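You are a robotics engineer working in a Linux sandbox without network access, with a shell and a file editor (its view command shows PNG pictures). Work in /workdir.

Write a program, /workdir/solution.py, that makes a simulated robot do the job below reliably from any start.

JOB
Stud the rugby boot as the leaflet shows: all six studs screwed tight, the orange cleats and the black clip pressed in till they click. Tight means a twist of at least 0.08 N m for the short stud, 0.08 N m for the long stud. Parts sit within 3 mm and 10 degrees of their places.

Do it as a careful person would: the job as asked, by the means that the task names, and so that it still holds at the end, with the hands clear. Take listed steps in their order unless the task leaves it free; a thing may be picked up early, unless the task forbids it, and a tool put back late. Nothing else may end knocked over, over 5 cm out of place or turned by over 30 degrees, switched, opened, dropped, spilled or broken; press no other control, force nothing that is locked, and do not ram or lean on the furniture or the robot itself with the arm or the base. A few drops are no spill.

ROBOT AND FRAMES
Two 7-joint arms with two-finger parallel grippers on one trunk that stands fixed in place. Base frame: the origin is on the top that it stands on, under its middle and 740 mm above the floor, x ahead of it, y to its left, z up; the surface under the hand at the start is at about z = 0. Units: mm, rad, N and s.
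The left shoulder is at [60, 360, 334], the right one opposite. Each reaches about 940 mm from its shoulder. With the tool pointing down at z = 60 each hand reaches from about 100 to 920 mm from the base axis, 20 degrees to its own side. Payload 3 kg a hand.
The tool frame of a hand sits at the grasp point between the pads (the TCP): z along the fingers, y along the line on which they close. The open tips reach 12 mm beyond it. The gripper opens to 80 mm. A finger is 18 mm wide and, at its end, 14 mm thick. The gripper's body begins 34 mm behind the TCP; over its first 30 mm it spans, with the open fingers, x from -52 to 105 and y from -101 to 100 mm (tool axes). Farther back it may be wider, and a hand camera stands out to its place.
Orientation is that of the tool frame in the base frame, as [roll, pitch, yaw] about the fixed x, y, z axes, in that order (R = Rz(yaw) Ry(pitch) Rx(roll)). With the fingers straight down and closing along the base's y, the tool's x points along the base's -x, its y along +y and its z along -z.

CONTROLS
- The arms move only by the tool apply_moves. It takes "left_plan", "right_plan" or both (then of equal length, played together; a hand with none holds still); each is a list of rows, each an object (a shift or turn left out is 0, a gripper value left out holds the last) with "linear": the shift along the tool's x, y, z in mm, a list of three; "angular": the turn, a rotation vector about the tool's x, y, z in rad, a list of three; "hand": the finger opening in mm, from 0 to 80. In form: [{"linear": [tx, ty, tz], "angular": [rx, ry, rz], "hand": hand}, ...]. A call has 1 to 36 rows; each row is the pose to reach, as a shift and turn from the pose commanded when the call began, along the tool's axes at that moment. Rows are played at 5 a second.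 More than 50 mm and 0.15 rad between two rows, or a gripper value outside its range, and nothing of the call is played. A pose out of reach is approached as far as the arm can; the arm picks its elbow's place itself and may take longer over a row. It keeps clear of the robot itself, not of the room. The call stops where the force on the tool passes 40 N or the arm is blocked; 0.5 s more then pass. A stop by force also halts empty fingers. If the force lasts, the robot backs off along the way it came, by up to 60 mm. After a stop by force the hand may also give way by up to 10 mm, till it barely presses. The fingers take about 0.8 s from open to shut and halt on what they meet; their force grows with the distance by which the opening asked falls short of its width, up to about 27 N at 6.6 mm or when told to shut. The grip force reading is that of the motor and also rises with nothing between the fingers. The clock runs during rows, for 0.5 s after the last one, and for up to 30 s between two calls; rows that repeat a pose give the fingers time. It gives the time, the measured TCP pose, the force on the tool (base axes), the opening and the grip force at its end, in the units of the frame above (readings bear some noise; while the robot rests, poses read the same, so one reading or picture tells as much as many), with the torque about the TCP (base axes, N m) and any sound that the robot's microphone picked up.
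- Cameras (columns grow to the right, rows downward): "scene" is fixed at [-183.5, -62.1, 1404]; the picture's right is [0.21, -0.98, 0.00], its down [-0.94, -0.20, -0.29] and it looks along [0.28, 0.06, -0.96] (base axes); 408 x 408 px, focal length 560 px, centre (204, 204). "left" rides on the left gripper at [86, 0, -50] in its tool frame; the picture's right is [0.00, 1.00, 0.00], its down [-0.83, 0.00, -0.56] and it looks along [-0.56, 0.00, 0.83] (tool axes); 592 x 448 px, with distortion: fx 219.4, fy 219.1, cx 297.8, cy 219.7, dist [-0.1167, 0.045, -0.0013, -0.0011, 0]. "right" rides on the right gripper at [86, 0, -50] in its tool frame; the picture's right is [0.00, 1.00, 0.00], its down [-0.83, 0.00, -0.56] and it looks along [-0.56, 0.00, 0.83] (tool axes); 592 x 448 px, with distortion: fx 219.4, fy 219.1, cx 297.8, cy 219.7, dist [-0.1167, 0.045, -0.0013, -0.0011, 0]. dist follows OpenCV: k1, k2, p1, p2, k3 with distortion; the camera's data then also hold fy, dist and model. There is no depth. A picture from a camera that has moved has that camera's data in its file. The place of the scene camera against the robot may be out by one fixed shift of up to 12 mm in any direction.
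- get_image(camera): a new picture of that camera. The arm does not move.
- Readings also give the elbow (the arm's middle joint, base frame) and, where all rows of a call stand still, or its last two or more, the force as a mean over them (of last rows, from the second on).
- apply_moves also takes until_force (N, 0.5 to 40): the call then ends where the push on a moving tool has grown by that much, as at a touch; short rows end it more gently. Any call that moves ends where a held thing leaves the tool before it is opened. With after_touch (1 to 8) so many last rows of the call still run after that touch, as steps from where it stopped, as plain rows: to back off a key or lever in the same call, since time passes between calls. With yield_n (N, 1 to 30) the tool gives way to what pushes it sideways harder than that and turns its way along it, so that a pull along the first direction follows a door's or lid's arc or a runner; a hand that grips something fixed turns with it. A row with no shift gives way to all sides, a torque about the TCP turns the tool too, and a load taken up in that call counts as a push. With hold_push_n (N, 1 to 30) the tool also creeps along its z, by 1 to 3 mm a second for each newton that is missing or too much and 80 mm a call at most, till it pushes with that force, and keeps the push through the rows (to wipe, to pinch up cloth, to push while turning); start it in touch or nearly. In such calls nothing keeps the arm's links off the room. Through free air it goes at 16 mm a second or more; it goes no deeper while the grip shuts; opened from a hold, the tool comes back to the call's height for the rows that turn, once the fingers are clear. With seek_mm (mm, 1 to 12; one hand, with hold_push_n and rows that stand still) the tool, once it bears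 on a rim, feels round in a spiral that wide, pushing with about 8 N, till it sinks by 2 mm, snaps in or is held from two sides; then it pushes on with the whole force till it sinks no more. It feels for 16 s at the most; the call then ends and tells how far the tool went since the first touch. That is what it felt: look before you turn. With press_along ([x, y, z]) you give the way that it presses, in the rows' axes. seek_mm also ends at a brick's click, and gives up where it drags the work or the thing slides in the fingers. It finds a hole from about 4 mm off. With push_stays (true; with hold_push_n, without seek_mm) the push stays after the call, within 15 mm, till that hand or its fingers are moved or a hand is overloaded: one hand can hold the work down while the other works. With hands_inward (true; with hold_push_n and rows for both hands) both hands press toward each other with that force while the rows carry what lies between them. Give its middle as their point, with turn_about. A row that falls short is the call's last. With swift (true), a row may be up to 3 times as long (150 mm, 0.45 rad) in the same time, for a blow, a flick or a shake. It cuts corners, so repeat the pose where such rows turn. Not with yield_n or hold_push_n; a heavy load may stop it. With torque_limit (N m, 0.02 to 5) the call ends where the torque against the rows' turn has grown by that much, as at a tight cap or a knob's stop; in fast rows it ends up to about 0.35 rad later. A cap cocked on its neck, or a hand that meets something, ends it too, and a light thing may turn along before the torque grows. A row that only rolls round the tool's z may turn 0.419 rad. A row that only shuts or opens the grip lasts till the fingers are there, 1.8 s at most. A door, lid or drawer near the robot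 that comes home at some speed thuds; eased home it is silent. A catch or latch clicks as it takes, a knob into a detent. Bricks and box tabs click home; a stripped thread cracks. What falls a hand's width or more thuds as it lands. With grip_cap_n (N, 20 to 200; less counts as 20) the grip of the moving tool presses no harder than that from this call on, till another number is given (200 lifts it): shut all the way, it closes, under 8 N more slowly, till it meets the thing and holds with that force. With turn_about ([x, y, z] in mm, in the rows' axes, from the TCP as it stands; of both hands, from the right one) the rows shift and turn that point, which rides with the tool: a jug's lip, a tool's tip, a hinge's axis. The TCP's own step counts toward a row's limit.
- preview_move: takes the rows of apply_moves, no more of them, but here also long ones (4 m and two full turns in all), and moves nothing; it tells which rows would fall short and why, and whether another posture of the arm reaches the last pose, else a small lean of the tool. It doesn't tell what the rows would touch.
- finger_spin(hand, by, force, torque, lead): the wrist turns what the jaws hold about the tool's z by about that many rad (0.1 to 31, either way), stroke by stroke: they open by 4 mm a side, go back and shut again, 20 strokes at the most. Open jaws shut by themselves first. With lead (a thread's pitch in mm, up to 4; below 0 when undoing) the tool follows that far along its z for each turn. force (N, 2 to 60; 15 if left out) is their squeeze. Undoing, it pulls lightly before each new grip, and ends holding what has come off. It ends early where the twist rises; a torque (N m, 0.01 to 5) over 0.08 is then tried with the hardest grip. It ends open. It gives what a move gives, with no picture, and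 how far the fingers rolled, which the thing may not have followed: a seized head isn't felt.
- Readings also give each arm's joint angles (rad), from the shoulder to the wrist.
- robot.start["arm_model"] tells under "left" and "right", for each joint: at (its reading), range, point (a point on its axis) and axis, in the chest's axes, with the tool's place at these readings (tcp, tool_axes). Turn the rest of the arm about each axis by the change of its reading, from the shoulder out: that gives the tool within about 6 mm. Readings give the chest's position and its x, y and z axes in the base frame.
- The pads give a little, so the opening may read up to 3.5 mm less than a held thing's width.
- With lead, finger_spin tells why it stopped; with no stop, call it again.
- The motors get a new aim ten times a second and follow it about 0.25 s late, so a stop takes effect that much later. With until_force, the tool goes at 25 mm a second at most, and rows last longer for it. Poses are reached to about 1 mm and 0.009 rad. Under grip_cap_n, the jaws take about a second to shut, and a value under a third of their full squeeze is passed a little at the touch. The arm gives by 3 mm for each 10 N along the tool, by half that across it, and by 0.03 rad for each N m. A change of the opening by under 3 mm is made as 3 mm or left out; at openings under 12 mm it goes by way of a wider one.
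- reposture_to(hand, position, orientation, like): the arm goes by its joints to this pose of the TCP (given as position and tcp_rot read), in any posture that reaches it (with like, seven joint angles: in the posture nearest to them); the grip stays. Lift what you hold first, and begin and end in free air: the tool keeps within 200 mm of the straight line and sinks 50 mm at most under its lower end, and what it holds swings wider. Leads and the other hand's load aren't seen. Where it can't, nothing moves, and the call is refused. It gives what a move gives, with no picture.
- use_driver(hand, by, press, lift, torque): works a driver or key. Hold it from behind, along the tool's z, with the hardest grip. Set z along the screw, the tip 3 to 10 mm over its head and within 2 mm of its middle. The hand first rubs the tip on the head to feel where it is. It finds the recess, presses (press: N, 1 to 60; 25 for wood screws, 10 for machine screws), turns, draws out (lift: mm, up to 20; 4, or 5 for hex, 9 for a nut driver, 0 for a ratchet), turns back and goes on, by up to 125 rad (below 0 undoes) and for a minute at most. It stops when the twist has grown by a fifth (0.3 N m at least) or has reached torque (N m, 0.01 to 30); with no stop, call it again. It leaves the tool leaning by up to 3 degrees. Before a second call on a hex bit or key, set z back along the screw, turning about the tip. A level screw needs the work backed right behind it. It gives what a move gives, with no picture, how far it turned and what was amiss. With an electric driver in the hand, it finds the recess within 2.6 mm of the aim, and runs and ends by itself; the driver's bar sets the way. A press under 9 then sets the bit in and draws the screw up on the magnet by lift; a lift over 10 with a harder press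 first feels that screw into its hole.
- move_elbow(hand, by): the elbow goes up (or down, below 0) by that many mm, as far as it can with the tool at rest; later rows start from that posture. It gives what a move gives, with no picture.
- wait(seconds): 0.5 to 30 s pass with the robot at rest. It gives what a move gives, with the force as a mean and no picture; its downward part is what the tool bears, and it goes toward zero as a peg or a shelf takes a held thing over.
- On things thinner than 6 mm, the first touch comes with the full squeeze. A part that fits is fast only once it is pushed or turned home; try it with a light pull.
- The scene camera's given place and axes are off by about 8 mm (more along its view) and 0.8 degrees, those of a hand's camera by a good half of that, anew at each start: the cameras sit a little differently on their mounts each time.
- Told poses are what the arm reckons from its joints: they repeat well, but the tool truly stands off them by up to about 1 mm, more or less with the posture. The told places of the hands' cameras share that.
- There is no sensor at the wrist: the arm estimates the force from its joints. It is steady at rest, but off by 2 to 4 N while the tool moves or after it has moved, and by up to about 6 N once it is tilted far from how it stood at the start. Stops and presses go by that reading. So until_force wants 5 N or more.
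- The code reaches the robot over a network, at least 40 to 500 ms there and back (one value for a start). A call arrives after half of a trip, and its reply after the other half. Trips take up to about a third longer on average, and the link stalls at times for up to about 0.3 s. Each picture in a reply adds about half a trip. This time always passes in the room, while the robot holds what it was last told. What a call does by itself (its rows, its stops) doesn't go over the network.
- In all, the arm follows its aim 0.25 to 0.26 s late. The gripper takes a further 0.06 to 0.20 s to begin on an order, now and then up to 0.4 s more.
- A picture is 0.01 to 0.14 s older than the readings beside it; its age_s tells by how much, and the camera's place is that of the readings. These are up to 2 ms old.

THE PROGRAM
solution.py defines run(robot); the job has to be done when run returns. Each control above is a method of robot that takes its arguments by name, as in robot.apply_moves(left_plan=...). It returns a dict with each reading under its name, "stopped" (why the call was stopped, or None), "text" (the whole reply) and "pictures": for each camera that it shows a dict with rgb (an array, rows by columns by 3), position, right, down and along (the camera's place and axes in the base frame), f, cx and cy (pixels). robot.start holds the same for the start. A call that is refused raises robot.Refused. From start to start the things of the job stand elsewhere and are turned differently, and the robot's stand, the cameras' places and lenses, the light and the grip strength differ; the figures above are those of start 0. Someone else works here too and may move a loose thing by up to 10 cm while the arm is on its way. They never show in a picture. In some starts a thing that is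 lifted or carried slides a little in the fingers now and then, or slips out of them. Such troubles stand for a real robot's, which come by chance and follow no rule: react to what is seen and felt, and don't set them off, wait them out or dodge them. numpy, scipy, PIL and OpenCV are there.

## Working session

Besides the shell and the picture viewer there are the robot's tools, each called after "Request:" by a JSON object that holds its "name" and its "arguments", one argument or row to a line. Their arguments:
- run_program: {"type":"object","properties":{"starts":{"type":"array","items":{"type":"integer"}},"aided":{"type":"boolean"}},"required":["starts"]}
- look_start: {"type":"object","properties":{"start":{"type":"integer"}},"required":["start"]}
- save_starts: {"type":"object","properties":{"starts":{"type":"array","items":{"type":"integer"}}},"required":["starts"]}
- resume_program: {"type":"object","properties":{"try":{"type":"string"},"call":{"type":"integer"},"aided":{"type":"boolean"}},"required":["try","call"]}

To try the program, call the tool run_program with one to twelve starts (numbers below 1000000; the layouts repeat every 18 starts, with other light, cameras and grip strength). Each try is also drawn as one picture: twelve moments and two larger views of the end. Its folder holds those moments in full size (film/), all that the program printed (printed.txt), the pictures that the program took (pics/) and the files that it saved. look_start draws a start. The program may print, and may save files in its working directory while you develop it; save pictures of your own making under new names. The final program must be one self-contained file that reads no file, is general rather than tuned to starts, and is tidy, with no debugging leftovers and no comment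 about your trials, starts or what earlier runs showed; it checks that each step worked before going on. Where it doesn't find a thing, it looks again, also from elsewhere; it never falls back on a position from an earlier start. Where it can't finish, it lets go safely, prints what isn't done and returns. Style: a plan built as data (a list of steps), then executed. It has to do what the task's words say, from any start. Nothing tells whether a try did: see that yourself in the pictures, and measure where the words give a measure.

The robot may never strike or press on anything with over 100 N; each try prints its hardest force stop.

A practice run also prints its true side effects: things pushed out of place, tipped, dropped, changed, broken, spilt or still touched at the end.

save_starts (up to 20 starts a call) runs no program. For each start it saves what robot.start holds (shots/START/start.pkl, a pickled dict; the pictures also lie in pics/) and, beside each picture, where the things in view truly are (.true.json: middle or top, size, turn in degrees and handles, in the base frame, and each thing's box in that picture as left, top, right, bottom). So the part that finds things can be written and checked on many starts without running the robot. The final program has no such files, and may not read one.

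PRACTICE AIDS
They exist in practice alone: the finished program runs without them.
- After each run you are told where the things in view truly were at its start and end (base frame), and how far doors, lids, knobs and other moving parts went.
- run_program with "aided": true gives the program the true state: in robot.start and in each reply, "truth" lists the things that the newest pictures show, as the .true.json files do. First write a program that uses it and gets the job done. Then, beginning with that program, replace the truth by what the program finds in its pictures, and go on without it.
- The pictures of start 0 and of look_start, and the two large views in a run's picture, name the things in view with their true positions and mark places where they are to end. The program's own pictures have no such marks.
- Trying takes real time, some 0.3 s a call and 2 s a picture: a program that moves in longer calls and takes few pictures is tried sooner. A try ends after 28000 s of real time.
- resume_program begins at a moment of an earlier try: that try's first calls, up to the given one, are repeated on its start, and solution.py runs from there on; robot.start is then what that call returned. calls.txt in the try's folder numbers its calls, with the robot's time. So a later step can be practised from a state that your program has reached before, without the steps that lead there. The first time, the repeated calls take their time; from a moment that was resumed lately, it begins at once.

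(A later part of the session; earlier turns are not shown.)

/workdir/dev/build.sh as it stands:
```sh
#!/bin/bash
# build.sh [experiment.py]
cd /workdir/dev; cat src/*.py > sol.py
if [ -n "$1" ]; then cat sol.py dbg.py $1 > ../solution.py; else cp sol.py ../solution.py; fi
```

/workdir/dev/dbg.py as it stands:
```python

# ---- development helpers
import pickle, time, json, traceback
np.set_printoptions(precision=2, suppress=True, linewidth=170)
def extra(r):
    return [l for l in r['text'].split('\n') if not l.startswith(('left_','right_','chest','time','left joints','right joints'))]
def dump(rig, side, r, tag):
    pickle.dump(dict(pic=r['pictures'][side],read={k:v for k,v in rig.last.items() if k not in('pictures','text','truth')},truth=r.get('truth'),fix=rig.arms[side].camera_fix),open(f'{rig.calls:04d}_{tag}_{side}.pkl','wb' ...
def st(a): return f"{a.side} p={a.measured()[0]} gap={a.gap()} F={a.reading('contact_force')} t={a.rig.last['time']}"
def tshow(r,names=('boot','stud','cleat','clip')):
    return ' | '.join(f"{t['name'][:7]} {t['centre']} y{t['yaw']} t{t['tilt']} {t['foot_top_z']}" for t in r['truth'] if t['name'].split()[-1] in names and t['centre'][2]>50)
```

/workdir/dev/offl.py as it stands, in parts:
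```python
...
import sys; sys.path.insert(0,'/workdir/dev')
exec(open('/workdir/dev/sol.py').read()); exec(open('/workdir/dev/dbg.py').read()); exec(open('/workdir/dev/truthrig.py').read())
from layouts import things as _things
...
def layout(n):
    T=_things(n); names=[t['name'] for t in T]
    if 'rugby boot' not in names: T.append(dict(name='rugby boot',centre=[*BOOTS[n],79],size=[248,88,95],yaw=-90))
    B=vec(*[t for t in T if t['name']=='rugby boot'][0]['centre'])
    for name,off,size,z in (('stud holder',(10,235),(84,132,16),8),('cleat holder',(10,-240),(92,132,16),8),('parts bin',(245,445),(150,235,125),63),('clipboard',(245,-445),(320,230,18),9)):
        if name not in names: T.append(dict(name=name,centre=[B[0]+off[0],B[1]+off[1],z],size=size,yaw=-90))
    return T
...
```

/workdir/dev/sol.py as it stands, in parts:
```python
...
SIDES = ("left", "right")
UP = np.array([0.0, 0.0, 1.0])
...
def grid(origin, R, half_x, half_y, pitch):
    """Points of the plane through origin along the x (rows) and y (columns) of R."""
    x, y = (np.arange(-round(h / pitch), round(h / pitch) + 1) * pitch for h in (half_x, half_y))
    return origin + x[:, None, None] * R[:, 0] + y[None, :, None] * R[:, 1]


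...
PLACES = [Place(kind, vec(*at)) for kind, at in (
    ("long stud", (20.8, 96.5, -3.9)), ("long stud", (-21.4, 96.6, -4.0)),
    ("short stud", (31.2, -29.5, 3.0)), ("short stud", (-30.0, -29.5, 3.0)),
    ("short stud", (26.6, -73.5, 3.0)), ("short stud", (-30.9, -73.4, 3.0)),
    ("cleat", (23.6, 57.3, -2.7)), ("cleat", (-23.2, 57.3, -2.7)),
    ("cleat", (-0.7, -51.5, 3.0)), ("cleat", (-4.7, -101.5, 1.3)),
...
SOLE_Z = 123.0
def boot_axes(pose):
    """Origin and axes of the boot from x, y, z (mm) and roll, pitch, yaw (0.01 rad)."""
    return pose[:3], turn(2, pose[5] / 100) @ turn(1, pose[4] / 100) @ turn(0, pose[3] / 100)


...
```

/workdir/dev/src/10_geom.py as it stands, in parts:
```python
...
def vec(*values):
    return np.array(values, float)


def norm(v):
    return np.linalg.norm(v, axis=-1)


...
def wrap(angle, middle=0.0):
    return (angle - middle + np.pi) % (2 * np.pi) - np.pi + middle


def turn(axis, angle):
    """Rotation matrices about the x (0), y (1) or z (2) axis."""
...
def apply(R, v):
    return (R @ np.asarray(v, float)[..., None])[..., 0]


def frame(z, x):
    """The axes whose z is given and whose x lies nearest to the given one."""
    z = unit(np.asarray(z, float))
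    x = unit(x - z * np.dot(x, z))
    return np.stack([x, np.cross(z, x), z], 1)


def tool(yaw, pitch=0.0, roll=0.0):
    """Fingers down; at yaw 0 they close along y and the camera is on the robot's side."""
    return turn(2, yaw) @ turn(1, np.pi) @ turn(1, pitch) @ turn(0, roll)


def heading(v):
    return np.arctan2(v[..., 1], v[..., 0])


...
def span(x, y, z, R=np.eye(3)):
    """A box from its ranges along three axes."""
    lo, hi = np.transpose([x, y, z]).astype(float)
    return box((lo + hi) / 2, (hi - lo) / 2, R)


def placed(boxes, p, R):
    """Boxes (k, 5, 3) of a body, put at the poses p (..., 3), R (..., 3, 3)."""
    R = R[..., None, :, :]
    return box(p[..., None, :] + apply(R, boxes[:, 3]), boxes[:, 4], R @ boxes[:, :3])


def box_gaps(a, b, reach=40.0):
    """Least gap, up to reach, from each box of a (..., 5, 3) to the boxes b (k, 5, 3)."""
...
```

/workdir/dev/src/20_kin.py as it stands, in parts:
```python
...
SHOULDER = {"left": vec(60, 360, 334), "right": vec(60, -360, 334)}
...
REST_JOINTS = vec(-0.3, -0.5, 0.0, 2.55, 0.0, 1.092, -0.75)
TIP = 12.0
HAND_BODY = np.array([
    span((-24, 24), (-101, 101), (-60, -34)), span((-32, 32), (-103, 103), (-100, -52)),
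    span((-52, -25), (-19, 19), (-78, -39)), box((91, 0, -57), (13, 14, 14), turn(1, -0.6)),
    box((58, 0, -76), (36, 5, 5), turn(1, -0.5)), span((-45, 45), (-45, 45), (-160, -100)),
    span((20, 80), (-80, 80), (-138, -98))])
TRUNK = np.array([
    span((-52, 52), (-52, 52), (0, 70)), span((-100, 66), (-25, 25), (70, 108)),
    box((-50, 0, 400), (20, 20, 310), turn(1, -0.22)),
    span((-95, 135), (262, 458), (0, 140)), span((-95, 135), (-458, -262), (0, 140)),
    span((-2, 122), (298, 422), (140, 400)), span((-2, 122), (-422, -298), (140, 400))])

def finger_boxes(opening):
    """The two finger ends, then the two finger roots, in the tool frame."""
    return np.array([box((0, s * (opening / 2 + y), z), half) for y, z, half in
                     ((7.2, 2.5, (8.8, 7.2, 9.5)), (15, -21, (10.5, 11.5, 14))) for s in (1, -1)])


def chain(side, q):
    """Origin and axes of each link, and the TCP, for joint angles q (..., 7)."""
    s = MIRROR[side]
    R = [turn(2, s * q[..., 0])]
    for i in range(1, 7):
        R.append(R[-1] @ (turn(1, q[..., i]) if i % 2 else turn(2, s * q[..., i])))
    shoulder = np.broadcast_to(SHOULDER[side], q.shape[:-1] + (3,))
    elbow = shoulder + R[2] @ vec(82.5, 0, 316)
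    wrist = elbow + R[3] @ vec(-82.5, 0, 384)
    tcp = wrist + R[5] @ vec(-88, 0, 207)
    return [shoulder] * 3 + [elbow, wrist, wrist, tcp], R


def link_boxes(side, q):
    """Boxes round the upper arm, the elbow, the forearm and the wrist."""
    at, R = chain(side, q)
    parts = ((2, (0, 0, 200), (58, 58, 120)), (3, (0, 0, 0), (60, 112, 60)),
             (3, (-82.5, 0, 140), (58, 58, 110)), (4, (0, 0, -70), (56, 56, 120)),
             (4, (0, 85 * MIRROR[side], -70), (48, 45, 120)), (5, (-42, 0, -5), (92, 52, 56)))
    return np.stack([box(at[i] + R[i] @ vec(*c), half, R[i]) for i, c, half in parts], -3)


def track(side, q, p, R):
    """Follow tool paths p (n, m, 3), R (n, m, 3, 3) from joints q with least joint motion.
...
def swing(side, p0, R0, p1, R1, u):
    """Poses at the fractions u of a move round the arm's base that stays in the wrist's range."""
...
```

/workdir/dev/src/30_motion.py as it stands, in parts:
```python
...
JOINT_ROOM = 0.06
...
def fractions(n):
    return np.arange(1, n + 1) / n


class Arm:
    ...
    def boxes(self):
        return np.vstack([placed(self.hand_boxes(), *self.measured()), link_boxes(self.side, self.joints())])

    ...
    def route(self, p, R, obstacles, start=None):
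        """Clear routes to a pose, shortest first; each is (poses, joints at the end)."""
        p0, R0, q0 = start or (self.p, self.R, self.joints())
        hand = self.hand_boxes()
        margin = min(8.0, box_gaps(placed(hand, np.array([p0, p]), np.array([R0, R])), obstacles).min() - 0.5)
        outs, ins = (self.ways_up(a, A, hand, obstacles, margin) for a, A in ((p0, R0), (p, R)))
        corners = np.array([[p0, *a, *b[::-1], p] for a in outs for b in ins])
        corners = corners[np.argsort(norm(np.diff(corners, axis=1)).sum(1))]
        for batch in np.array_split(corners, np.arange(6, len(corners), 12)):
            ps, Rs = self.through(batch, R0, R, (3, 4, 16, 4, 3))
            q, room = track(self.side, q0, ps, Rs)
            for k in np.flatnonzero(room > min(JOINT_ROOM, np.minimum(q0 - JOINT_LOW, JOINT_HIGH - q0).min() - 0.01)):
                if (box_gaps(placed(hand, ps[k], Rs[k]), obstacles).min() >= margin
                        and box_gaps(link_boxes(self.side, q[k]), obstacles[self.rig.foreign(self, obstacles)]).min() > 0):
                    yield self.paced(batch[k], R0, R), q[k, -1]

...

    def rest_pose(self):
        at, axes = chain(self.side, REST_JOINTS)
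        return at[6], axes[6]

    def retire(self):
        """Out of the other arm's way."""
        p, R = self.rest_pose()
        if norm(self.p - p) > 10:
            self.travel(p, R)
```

View /workdir/v.png

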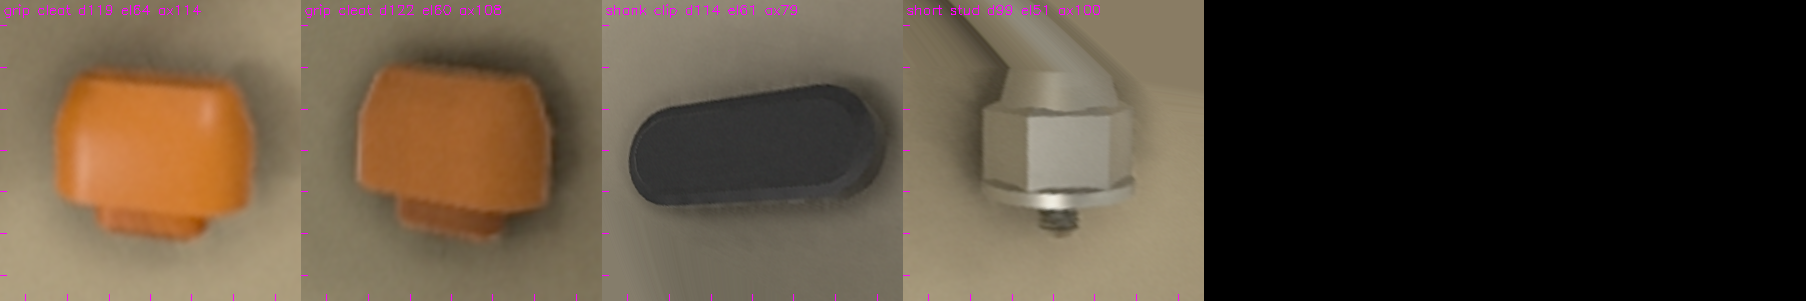

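```bash
cd /workdir/dev; python3 - <<'EOF'
s=open('src/10_geom.py').read()
s=s.replace('''    """Boxes (k, 5, 3) of a body, put at the poses p (..., 3), R (..., 3, 3)."""
    R = R[..., None, :, :]
    return box(p[..., None, :] + apply(R, boxes[:, 3]), boxes[:, 4], R @ boxes[:, :3])''','''    """Boxes (..., k, 5, 3) of a body, put at the poses p (..., 3), R (..., 3, 3)."""
    R = R[..., None, :, :]
    return box(p[..., None, :] + apply(R, boxes[..., 3, :]), boxes[..., 4, :], R @ boxes[..., :3, :])''')
open('src/10_geom.py','w').write(s)
s=open('src/20_kin.py').read()
a=s.index('def finger_boxes'); b=s.index('def chain')
s=s[:a]+'''def finger_boxes(opening):
    """The two finger ends, then the two finger roots, in the tool frame."""
    return np.stack([box(np.multiply.outer(opening / 2 + y, vec(0, s, 0)) + vec(0, 0, z), half) for y, z, half in
                     ((7.2, 2.5, (8.8, 7.2, 9.5)), (15, -21, (10.5, 11.5, 14))) for s in (1, -1)], -3)


'''+s[b:]
open('src/20_kin.py','w').write(s)
EOF
cat > src/50_parts.py <<'EOF'


# ---------------------------------------------------------------- the parts

def rings(*levels, n=16):
    """Corners of a convex piece from (z, half length along x, radius) levels."""
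    angle = np.arange(n) * 2 * np.pi / n + (np.pi / n if n > 6 else 0)
    return np.vstack([np.stack([r * np.cos(angle) + h * np.sign(np.cos(angle)), r * np.sin(angle), z + 0 * angle], 1)
                      for z, h, r in levels])


@dataclass(frozen=True)
class Shape:
    """A kind of part. Its origin is the middle of its seat; z runs from its foot to its head."""
    foot: np.ndarray
    body: tuple
    rests: dict
    foot_width: float
    grip_width: float

    @property
    def corners(self):
        return np.vstack([self.foot, *self.body])


def stud_shape(*head):
    body = rings((0, 0, 8.8), (1.5, 0, 8.8)), rings((1.5, 0, 9.1), (10, 0, 9.1), n=6), rings((10, 0, 7), *head)
    return Shape(rings((-5, 0, 2.5), (0, 0, 2.5)), body, {"lying": 90, "leaning": 41, "upright": 0}, 5, 16)


SHAPES = {
    "long stud": stud_shape((20, 0, 5), (22, 0, 3)),
    "short stud": stud_shape((15, 0, 5.3), (17, 0, 3)),
    "cleat": Shape(rings((-5, 4.5, 2.4), (0, 4.5, 2.4)), (rings((0, 6, 6), (8, 6, 5.5), (15, 4.5, 4.6)),),
                   {"lying": 95, "leaning": 52, "upright": 0}, 14, 12),
    "clip": Shape(rings((-5, 13.3, 2.4), (0, 13.3, 2.4)), (rings((0, 16.5, 10.5), (6, 16.5, 10.5), (10, 16, 8.5)),),
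                  {"upright": 0, "leaning": 31}, 5, 21)}


@dataclass(eq=False)
class Part:
    """A loose part: how it rests, where its middle is, and the way that its foot points (rad)."""
    kind: str
    rest: str
    xy: np.ndarray
    yaw: float
    floor: float = 0.0

    def pose(self):
        return resting_pose(self.kind, self.rest, self.xy, self.yaw, self.floor)

    def corners(self):
        p, R = self.pose()
        return p + SHAPES[self.kind].corners @ R.T

    def middle(self):
        return np.r_[self.xy, self.floor + 7]

    def box(self):
        R = turn(2, self.yaw)
        local = self.corners() @ R
        return box(R @ (local.max(0) + local.min(0)) / 2, np.ptp(local, axis=0) / 2, R)


def resting_pose(kind, rest, xy, yaw, floor=0.0):
    """Poses of a part at rest with its middle over xy (..., 2)."""
    shape = SHAPES[kind]
    tilted = turn(2, -np.pi / 2) @ turn(0, np.radians(shape.rests[rest]))
    solid = np.vstack([shape.foot, *shape.body[-2:]]) @ tilted.T
    offset = np.r_[-(solid.max(0) + solid.min(0))[:2] / 2, floor - solid[:, 2].min()]
    return np.asarray(xy) @ np.eye(2, 3) + apply(turn(2, yaw), offset), turn(2, yaw) @ tilted
EOF
cat > src/60_scene.py <<'EOF'


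# ---------------------------------------------------------------- what is known of the table

TABLE = span((-200, 1000), (-1000, 1000), (-50, 0))
JIG = np.array([span((-48, 48), (-117, 123), (0, 12)), span((-28, 28), (14, 114), (12, 36)),
                span((-40, 40), (-100, -72), (12, 86))])
BOOT = np.array([span((-43, 45), (-100, 0), (-43, 4)), span((-32, 30), (-124, -100), (-40, 3)),
                 span((-35, 35), (0, 110), (-25, 2)), span((-25, 25), (110, 123), (-60, -3)),
                 span((-31, 31), (-40, 110), (-60, -25)), span((-27, 27), (-10, 112), (-92, -60))])
LEAFLET_LEAN = np.radians(27)
LEAFLET = box(turn(1, LEAFLET_LEAN) @ vec(40, 0, 149), (40, 290, 150), turn(1, LEAFLET_LEAN))


@dataclass
class Scene:
    boot: np.ndarray = None
    jig: np.ndarray = None
    fixtures: dict = field(default_factory=dict)
    parts: list = field(default_factory=list)
    fitted: list = field(default_factory=list)
    clutter: np.ndarray = field(default_factory=lambda: np.zeros((0, 2)))

    def free_places(self):
        return [place for place in PLACES if place not in self.fitted]

    def mouth(self, place):
        origin, R = boot_axes(self.boot)
        return origin + R @ place.at

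    def tall_things(self):
        """Boxes round all that a hand's body could meet, but for the table."""
        things = [TRUNK, *self.fixtures.values()]
        if self.boot is not None:
            heads = [box(place.at + UP * 11, (10, 13, 11)) for place in self.fitted]
            things.append(placed(np.array([*BOOT, *heads]), *boot_axes(self.boot)))
            things.append(placed(JIG, self.jig[:3] * vec(1, 1, 0), turn(2, self.jig[5] / 100)))
        return np.vstack(things)

    def things(self, but=None):
        return np.array([*self.tall_things(), *(part.box() for part in self.parts if part is not but)])
EOF
cat > src/65_plan.py <<'EOF'


# ---------------------------------------------------------------- choosing grips and places

HOVER = 40.0
BODY_ROOM, FINGER_ROOM = 5.0, 1.2
SEAT_TO_TCP = 13.5


@dataclass
class Grips:
    """Tool poses, each with the width of what it holds, its opening and its cost."""
    p: np.ndarray
    R: np.ndarray
    width: np.ndarray
    opening: np.ndarray
    cost: np.ndarray
    back: np.ndarray = None

    def __getitem__(self, index):
        return Grips(*(None if v is None else v[index] for v in vars(self).values()))

    def __len__(self):
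        return len(self.cost)


def tip_depth(R, opening):
    """How far the lowest corner of the fingers lies under the TCP."""
    return -TIP * R[..., 2, 2] + 9 * np.abs(R[..., 2, 0]) + (opening / 2 + 14) * np.abs(R[..., 2, 1])


def loose_grips(part):
    """Grips from all sides that are good enough to carry a part to an open spot."""
    askew, pitch, spare = (v.ravel() for v in np.meshgrid(
        np.radians(np.arange(0, 360, 7.5)), (0, 0.12, 0.25, 0.38, 0.5, -0.12, -0.25, -0.38, -0.5, -0.65, -0.8), (11, 6)))
    R = tool(part.yaw + askew, pitch)
    corners = part.corners()
    across = R[:, :, 1] @ corners.T
    width = np.ptp(across, axis=1)
    ends = [np.exp(2 * (side - side.max(1, keepdims=True))) for side in (across, -across)]
    middle = sum(end @ corners / end.sum(1, keepdims=True) for end in ends) / 2
    p = middle - 6 * R[:, :, 2]
    p[:, 2] = np.maximum(p[:, 2], part.floor + 2 + tip_depth(R, 0))
    cost = 1.5 * np.abs(np.sin(2 * askew)) + 2 * np.abs(pitch) + (spare < 10)
    cost += np.abs(np.cos(askew) if part.kind == "clip" and part.rest == "upright" else np.sin(askew))
    return Grips(p, R, width, width + spare, cost)


def final_holds(kind, rest):
    """Tool poses in the part's frame from which it gets fitted, with the width between the pads."""
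    if rest == "upright":
        return [(vec(0, 0, SEAT_TO_TCP), tool(yaw), SHAPES[kind].grip_width) for yaw in (0, np.pi)]
    if rest == "lying":
        return [(vec(0, 7.8 if kind == "cleat" else 6.5, -10.3), frame(vec(0, -1, 0), -UP), SHAPES[kind].foot_width)]
    return []


def held_at(holds, p, R):
    """The grips that give these holds on a part at the poses p (n, 3), R (n, 3, 3); hold by hold."""
    width = np.repeat([width for _, _, width in holds], len(p))
    return Grips(np.vstack([p + R @ at for at, _, _ in holds]), np.vstack([R @ axes for _, axes, _ in holds]),
                 width, width + 9, np.zeros(len(width)))


def room_for(p, R, opening, things, clutter=()):
    """How much more room than it needs the hand has at each pose; below 0 it would touch."""
    fingers = placed(finger_boxes(opening), p, R)
    body = box_gaps(placed(HAND_BODY, p, R), np.array([*things, TABLE])).min(-1) - BODY_ROOM
    room = np.minimum(body, 2 * (box_gaps(fingers, things).min(-1) - FINGER_ROOM))
    if len(clutter):
        tips = fingers[..., :2, :, :]
        for z in (4, 16):
            local = (np.c_[clutter, np.full(len(clutter), z)] - tips[..., 3:4, :]) @ tips[..., :3, :]
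            room = np.minimum(room, 2 * ((np.abs(local) - tips[..., 4:, :]).max(-1).min((-1, -2)) - FINGER_ROOM))
    return room


def clear_grips(grips, things, clutter=()):
    """The grips that have room, also on a short way out, with the cost of a tight fit added."""
    grips = grips[room_for(grips.p, grips.R, grips.opening, things) > 0]
    best, grips.back = np.full(len(grips), -1.0), np.zeros((len(grips), 3))
    for back in (UP + 0 * grips.p, -grips.R[:, :, 2]):
        room = np.min([room_for(grips.p + back * d, grips.R, grips.opening, things, clutter if d < 20 else ())
                       for d in (0, 10, 24, HOVER)], 0)
        grips.back[room > best] = back[room > best]
        best = np.maximum(best, room)
    grips.cost = grips.cost + np.maximum(12 - best, 0) / 4
    return grips[best > 0]


def reach_cost(side, p, R, things):
    """How awkward each tool pose is for an arm; infinite where it can't take the pose."""
    if not len(p):
        return np.zeros(0)
    q, _ = track(side, REST_JOINTS, *swing(side, *rest_pose(side), p, R, fractions(6)))
    q, room = track(side, q[:, -1], p[:, None], R[:, None])
    links = box_gaps(link_boxes(side, q[:, 0]), foreign(side, things)).min(-1)
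    return np.where((room > JOINT_ROOM) & (links > 0), np.maximum(0.3 - room, 0) * 6, np.inf)


def reachable(grips, things, sides=SIDES):
    """(side, grip) pairs that the arms can reach, best first."""
    grips = grips[np.argsort(grips.cost)[:150]]
    cost = np.array([grips.cost + np.maximum(reach_cost(side, grips.p, grips.R, things),
                                             reach_cost(side, grips.p + grips.back * HOVER, grips.R, things))
                     for side in sides])
    order = zip(*np.unravel_index(np.argsort(cost, axis=None), cost.shape))
    return [(sides[s], grips[k]) for s, k in order if np.isfinite(cost[s, k])]
EOF
python3 - <<'EOF'
s=open('/workdir/dev/src/20_kin.py').read()
s=s.replace('''def link_boxes(side, q):''','''def rest_pose(side):
    at, R = chain(side, REST_JOINTS)
    return at[6], R[6]


def foreign(side, things):
    """The things other than the arm's own base."""
    return things[norm(things[:, 3, :2] - SHOULDER[side][:2]) > 60]


def link_boxes(side, q):''')
open('/workdir/dev/src/20_kin.py','w').write(s)
s=open('/workdir/dev/src/30_motion.py').read()
s=s.replace("obstacles[self.rig.foreign(self, obstacles)]","foreign(self.side, obstacles)")
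a=s.index("    def rest_pose(self):"); b=s.index("    def retire")
s=s[:a]+s[b:].replace("self.rest_pose()","rest_pose(self.side)")
open('/workdir/dev/src/30_motion.py','w').write(s)
s=open('/workdir/dev/dbg.py').read()
s+='''KIND={'long stud':'long stud','short stud':'short stud','grip cleat':'cleat','shank clip':'clip'}
def true_part(t):
    kind=KIND[t['name']]; rest=min(SHAPES[kind].rests,key=lambda r:abs(SHAPES[kind].rests[r]-t['tilt']))
    z=t['foot_top_z'][0]; floor=0 if z<6 else 12 if z<14 else 16
    return Part(kind,rest,vec(*t['centre'][:2]),np.radians(t['yaw']+90),floor)
def true_fixture(t):
    c=vec(*t['centre']); R=turn(2,np.radians(t['yaw']+90))
    if t['name']=='leaflet': return placed(LEAFLET[None],c*vec(1,1,0)-R[:,0]*96.5,R)
    if t['name']=='parts bin': return box(c,vec(*t['size'])/2+10,turn(2,np.radians(t['yaw'])))[None]
def true_clutter(T):
    out=[np.zeros((0,2))]
    for t in T:
        if 'holder' in t['name'] or t['name']=='clipboard': out.append(grid(vec(*t['centre']),turn(2,np.radians(t['yaw'])),t['size'][0]/2,t['size'][1]/2,2.0 if 'holder' in t['name'] else 5.0).reshape(-1,3)[:,:2])
    return np.vstack(out)
'''
open('/workdir/dev/dbg.py','w').write(s)
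EOF
./build.sh; cat >> offl.py <<'EOF'
def true_scene(n):
    T=layout(n); S=Scene(); B=[t for t in T if 'boot' in t['name']][0]['centre']; S.boot=vec(B[0],B[1],SOLE_Z,0,0,0); S.jig=S.boot.copy()
    S.parts=[true_part(t) for t in T if t['name'] in KIND]; S.fixtures={t['name']:true_fixture(t) for t in T if t['name'] in('leaflet','parts bin')}; S.clutter=true_clutter(T)
    return S
EOF
cat > t_grip.py <<'EOF'
exec(open('/workdir/dev/offl.py').read())
for n in range(18):
    S=true_scene(n); s=''; t0=time.time()
    for part in S.parts:
        th=S.things(part); cl=S.clutter[norm(S.clutter-part.xy)<55]
        g=clear_grips(loose_grips(part),th,cl); r=reachable(g,th)
        if not r: s+=f'\n    NONE {part} clear={len(g)} boot={S.boot[:2]}'; continue
        side,b=r[0]
        if b.cost>2.5: s+=f"\n    {part.kind} {part.xy-S.boot[:2]} {side} cost {b.cost:.1f} pitch {np.arcsin(-b.R[2,0]):.2f} askew {np.degrees(wrap(heading(-b.R[:,0])-part.yaw)):.0f} spare {b.opening-b.width:.0f} n={len(r)}"
    print(n,round(time.time()-t0,1),s)
EOF
python3 t_grip.py
```

```text
0 2.6 
    long stud [-57. 160.] right cost 2.9 pitch 0.25 askew -172 spare 11 n=69
    NONE Part(kind='short stud', rest='lying', xy=array([185., -90.]), yaw=np.float64(-0.8203047484373349), floor=0) clear=0 boot=[256. -50.]
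    NONE Part(kind='short stud', rest='lying', xy=array([387.,  39.]), yaw=np.float64(0.8552113334772214), floor=0) clear=0 boot=[256. -50.]
    NONE Part(kind='short stud', rest='lying', xy=array([378.,   0.]), yaw=np.float64(0.9075712110370514), floor=0) clear=0 boot=[256. -50.]
    cleat [-136.  100.] right cost 4.6 pitch -0.38 askew 97 spare 11 n=10
    NONE Part(kind='cleat', rest='lying', xy=array([ 352., -148.]), yaw=np.float64(2.9670597283903604), floor=0) clear=0 boot=[256. -50.]
    NONE Part(kind='cleat', rest='lying', xy=array([ 343., -101.]), yaw=np.float64(3.2114058236695664), floor=0) clear=0 boot=[256. -50.]
    clip [-206. -141.] left cost 3.9 pitch 0.38 askew 45 spare 11 n=4
1 2.2 
    NONE Part(kind='short stud', rest='lying', xy=array([ 437., -188.]), yaw=np.float64(2.8448866807507573), floor=0) clear=0 boot=[ 306. -100.]
    NONE Part(kind='cleat', rest='lying', xy=array([ 210., -184.]), yaw=np.float64(2.4958208303518914), floor=0) clear=2 boot=[ 306. -100.]
    NONE Part(kind='cleat', rest='lying', xy=array([ 383., -201.]), yaw=np.float64(4.136430327226561), floor=0) clear=0 boot=[ 306. -100.]
    NONE Part(kind='clip', rest='upright', xy=array([411., -40.]), yaw=np.float64(-0.12217304763960307), floor=0) clear=0 boot=[ 306. -100.]
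2 2.0 
    NONE Part(kind='long stud', rest='lying', xy=array([443., -47.]), yaw=np.float64(4.101523742186674), floor=0) clear=0 boot=[356. -50.]
    short stud [-26. 151.] left cost 6.1 pitch 0.50 askew 45 spare 11 n=4
    short stud [142. 179.] left cost 2.6 pitch 0.12 askew 7 spare 11 n=36
    short stud [101. 182.] left cost 2.6 pitch -0.25 askew 142 spare 11 n=106
    NONE Part(kind='cleat', rest='lying', xy=array([475., -94.]), yaw=np.float64(0.12217304763960307), floor=0) clear=0 boot=[356. -50.]
    cleat [-72.  -5.] right cost 6.2 pitch 0.50 askew -135 spare 11 n=4
    clip [108. 105.] left cost 3.1 pitch -0.12 askew -90 spare 11 n=20
3 2.2 
    NONE Part(kind='short stud', rest='lying', xy=array([475.,  56.]), yaw=np.float64(0.15707963267948966), floor=0) clear=0 boot=[356.  50.]
    short stud [-88. -27.] left cost 5.3 pitch 0.50 askew 83 spare 11 n=4
    short stud [137. 138.] left cost 4.0 pitch 0.00 askew -15 spare 11 n=8
    NONE Part(kind='clip', rest='upright', xy=array([472.,   1.]), yaw=np.float64(-1.1868238913561442), floor=0) clear=0 boot=[356.  50.]
4 2.3 
    NONE Part(kind='short stud', rest='lying', xy=array([440.,  12.]), yaw=np.float64(-0.5759586531581288), floor=0) clear=0 boot=[356. -50.]
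    cleat [ 121. -166.] left cost 4.5 pitch -0.12 askew 38 spare 11 n=8
    NONE Part(kind='cleat', rest='lying', xy=array([449., -39.]), yaw=np.float64(-0.9075712110370514), floor=0) clear=0 boot=[356. -50.]
5 2.1 
    long stud [-78.  97.] right cost 5.4 pitch 0.38 askew -143 spare 11 n=2
    short stud [  0. 154.] left cost 5.6 pitch 0.50 askew -75 spare 11 n=2
    NONE Part(kind='short stud', rest='lying', xy=array([442.,  48.]), yaw=np.float64(1.3264502315156905), floor=0) clear=0 boot=[356. 150.]
    NONE Part(kind='cleat', rest='lying', xy=array([439., 247.]), yaw=np.float64(1.7453292519943295), floor=0) clear=0 boot=[356. 150.]
    cleat [ -38. -170.] left cost 3.0 pitch 0.38 askew 52 spare 11 n=63
    NONE Part(kind='cleat', rest='lying', xy=array([450., -20.]), yaw=np.float64(1.0297442586766545), floor=0) clear=0 boot=[356. 150.]
6 2.0 
    NONE Part(kind='long stud', rest='lying', xy=array([446., -15.]), yaw=np.float64(0.3490658503988659), floor=0) clear=0 boot=[356.  50.]
    short stud [138.  83.] left cost 6.0 pitch -0.38 askew -128 spare 11 n=2
    NONE Part(kind='short stud', rest='lying', xy=array([434.,  57.]), yaw=np.float64(4.2062434973063345), floor=0) clear=0 boot=[356.  50.]
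    cleat [ 117. -153.] right cost 2.5 pitch -0.25 askew -8 spare 11 n=30
    cleat [ -21. -160.] right cost 3.3 pitch 0.38 askew -180 spare 11 n=44
    NONE Part(kind='clip', rest='leaning', xy=array([416., -73.]), yaw=np.float64(3.0892327760299634), floor=0) clear=0 boot=[356.  50.]
7 2.9 
    long stud [-90.  82.] right cost 3.0 pitch 0.12 askew 45 spare 11 n=12
    NONE Part(kind='short stud', rest='lying', xy=array([455., 221.]), yaw=np.float64(0.29670597283903605), floor=0) clear=0 boot=[356. 150.]
    short stud [ 37. 178.] right cost 4.2 pitch 0.12 askew -105 spare 11 n=12
    short stud [-44. 157.] right cost 3.9 pitch -0.50 askew 15 spare 11 n=28
    NONE Part(kind='cleat', rest='lying', xy=array([314., 226.]), yaw=np.float64(-0.5410520681182421), floor=12) clear=0 boot=[356. 150.]
    NONE Part(kind='cleat', rest='lying', xy=array([438., 104.]), yaw=np.float64(1.2915436464758039), floor=0) clear=0 boot=[356. 150.]
8 2.0 
    long stud [ 83. 174.] left cost 3.4 pitch -0.50 askew -90 spare 11 n=94
    short stud [-92.  -6.] right cost 3.1 pitch 0.38 askew -60 spare 11 n=14
    cleat [ 114. -151.] right cost 3.7 pitch -0.25 askew -98 spare 11 n=38
    NONE Part(kind='cleat', rest='lying', xy=array([ 393., -105.]), yaw=np.float64(-1.3962634015954636), floor=0) clear=0 boot=[306.   0.]
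    NONE Part(kind='cleat', rest='lying', xy=array([402.,  11.]), yaw=np.float64(2.181661564992912), floor=0) clear=0 boot=[306.   0.]
9 1.5 
    NONE Part(kind='short stud', rest='lying', xy=array([389.,   7.]), yaw=np.float64(1.6580627893946132), floor=0) clear=0 boot=[306.   0.]
    short stud [149. 259.] left cost 5.3 pitch -0.50 askew 82 spare 11 n=2
    NONE Part(kind='cleat', rest='lying', xy=array([390., -50.]), yaw=np.float64(-1.2915436464758039), floor=0) clear=0 boot=[306.   0.]
    NONE Part(kind='cleat', rest='lying', xy=array([ 441., -116.]), yaw=np.float64(2.2863813201125716), floor=0) clear=0 boot=[306.   0.]
    cleat [-187. -217.] left cost 3.1 pitch 0.38 askew 90 spare 11 n=28
10 2.6 
    long stud [-103.  126.] right cost 3.5 pitch -0.12 askew -90 spare 11 n=24
    short stud [145. 159.] left cost 3.9 pitch 0.12 askew 165 spare 11 n=16
    short stud [ 37. 163.] left cost 5.1 pitch 0.38 askew 38 spare 11 n=6
    short stud [ 104. -106.] left cost 3.4 pitch 0.00 askew -172 spare 11 n=4
    cleat [ 91. 110.] left cost 3.8 pitch 0.12 askew -98 spare 11 n=8
11 2.1 
    NONE Part(kind='short stud', rest='lying', xy=array([439.,   2.]), yaw=np.float64(2.3911010752322315), floor=0) clear=0 boot=[356.  50.]
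    NONE Part(kind='short stud', rest='lying', xy=array([284., 164.]), yaw=np.float64(-0.13962634015954636), floor=0) clear=34 boot=[356.  50.]
    NONE Part(kind='short stud', rest='lying', xy=array([474.,  87.]), yaw=np.float64(4.642575810304916), floor=0) clear=0 boot=[356.  50.]
    cleat [ -81. -114.] right cost 4.6 pitch 0.38 askew -60 spare 11 n=2
    NONE Part(kind='cleat', rest='lying', xy=array([488., -41.]), yaw=np.float64(1.064650843716541), floor=0) clear=0 boot=[356.  50.]
12 4.2 
    NONE Part(kind='long stud', rest='lying', xy=array([438., -64.]), yaw=np.float64(2.3736477827122884), floor=0) clear=0 boot=[356.  50.]
    NONE Part(kind='short stud', rest='lying', xy=array([427., 142.]), yaw=np.float64(-1.0995574287564276), floor=0) clear=0 boot=[356.  50.]
    NONE Part(kind='cleat', rest='lying', xy=array([ 407., -222.]), yaw=np.float64(-0.4537856055185257), floor=0) clear=0 boot=[356.  50.]
    NONE Part(kind='cleat', rest='lying', xy=array([ 399., -143.]), yaw=np.float64(1.6580627893946132), floor=0) clear=0 boot=[356.  50.]
    cleat [-72. -24.] left cost 6.2 pitch 0.50 askew 52 spare 11 n=2
13 2.1 
    long stud [-92. -47.] left cost 5.3 pitch 0.50 askew 83 spare 11 n=10
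    NONE Part(kind='long stud', rest='lying', xy=array([436.,  41.]), yaw=np.float64(4.1887902047863905), floor=0) clear=0 boot=[356.  50.]
    NONE Part(kind='short stud', rest='lying', xy=array([447., 138.]), yaw=np.float64(-1.3788101090755203), floor=0) clear=0 boot=[356.  50.]
    short stud [109. 313.] right cost 3.5 pitch 0.38 askew -113 spare 11 n=24
    NONE Part(kind='cleat', rest='lying', xy=array([480., -71.]), yaw=np.float64(1.5533430342749532), floor=0) clear=0 boot=[356.  50.]
    NONE Part(kind='clip', rest='upright', xy=array([489.,  68.]), yaw=np.float64(-0.47123889803846897), floor=0) clear=0 boot=[356.  50.]
14 2.4 
    long stud [144. 141.] left cost 5.1 pitch 0.12 askew 142 spare 11 n=8
    NONE Part(kind='cleat', rest='lying', xy=array([447., -32.]), yaw=np.float64(1.3264502315156905), floor=0) clear=0 boot=[356. -50.]
    NONE Part(kind='cleat', rest='lying', xy=array([ 479., -111.]), yaw=np.float64(-0.10471975511965978), floor=0) clear=0 boot=[356. -50.]
    NONE Part(kind='cleat', rest='lying', xy=array([299., -21.]), yaw=np.float64(-0.6981317007977318), floor=0) clear=0 boot=[356. -50.]
15 1.8 
    NONE Part(kind='long stud', rest='lying', xy=array([158.,   5.]), yaw=np.float64(4.276056667386108), floor=0) clear=0 boot=[256.   0.]
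    NONE Part(kind='long stud', rest='lying', xy=array([391., 111.]), yaw=np.float64(-0.3839724354387525), floor=0) clear=0 boot=[256.   0.]
    short stud [-75. 247.] right cost 4.5 pitch 0.38 askew -38 spare 11 n=19
    NONE Part(kind='short stud', rest='lying', xy=array([272., 151.]), yaw=np.float64(2.2863813201125716), floor=0) clear=0 boot=[256.   0.]
    cleat [-113.  -82.] left cost 4.6 pitch -0.12 askew -75 spare 11 n=6
    NONE Part(kind='clip', rest='upright', xy=array([355.,  27.]), yaw=np.float64(4.066617157146788), floor=0) clear=0 boot=[256.   0.]
16 2.9 
    short stud [-90. -59.] right cost 5.9 pitch 0.38 askew 45 spare 11 n=2
    short stud [-58. 148.] right cost 3.7 pitch -0.38 askew -98 spare 11 n=20
    NONE Part(kind='cleat', rest='lying', xy=array([426.,  92.]), yaw=np.float64(2.600540585471551), floor=0) clear=0 boot=[356.  50.]
    NONE Part(kind='cleat', rest='lying', xy=array([287., 109.]), yaw=np.float64(0.2617993877991494), floor=0) clear=13 boot=[356.  50.]
    NONE Part(kind='cleat', rest='lying', xy=array([472., -77.]), yaw=np.float64(2.059488517353309), floor=0) clear=0 boot=[356.  50.]
17 2.3 
    NONE Part(kind='long stud', rest='lying', xy=array([469.,  93.]), yaw=np.float64(-0.9948376736367679), floor=0) clear=0 boot=[356.   0.]
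    NONE Part(kind='short stud', rest='leaning', xy=array([427., 194.]), yaw=np.float64(0.6283185307179586), floor=0) clear=0 boot=[356.   0.]
    cleat [-86. -26.] right cost 3.9 pitch 0.38 askew 128 spare 11 n=8
    clip [  95. -187.] left cost 4.1 pitch -0.38 askew -45 spare 11 n=42
```

```bash
cd /workdir; ls; ls dev dev/src runs; wc -l dev/src/*.py
```

```text
dev
m0.png
m1.png
m2.png
pics
runs
shots
solution.py
start0
v.png
v2.png
dev:
ba1.py
base.py
build.sh
cam.py
dbg.py
e.py
e0r.npy
e_hand.py
e_hand2.py
e_jig.py
e_probe.py
e_survey.py
ex.py
inhand.py
kin.py
layouts.py
lib.py
mont.py
offl.py
sol.py
src
t_boot.py
t_grip.py
th.py
truthrig.py

dev/src:
00_head.py
10_geom.py
20_kin.py
30_motion.py
40_view.py
45_boot.py
50_parts.py
60_scene.py
65_plan.py

runs:
002_start0
004_start4
005_start0
006_start4
007_start10
007_start7
008_start4
009_start4
010_start4
011_start4
012_start4
013_start4
   20 dev/src/00_head.py
  101 dev/src/10_geom.py
  102 dev/src/20_kin.py
  160 dev/src/30_motion.py
   73 dev/src/40_view.py
  111 dev/src/45_boot.py
   71 dev/src/50_parts.py
   41 dev/src/60_scene.py
  108 dev/src/65_plan.py
  787 total
```

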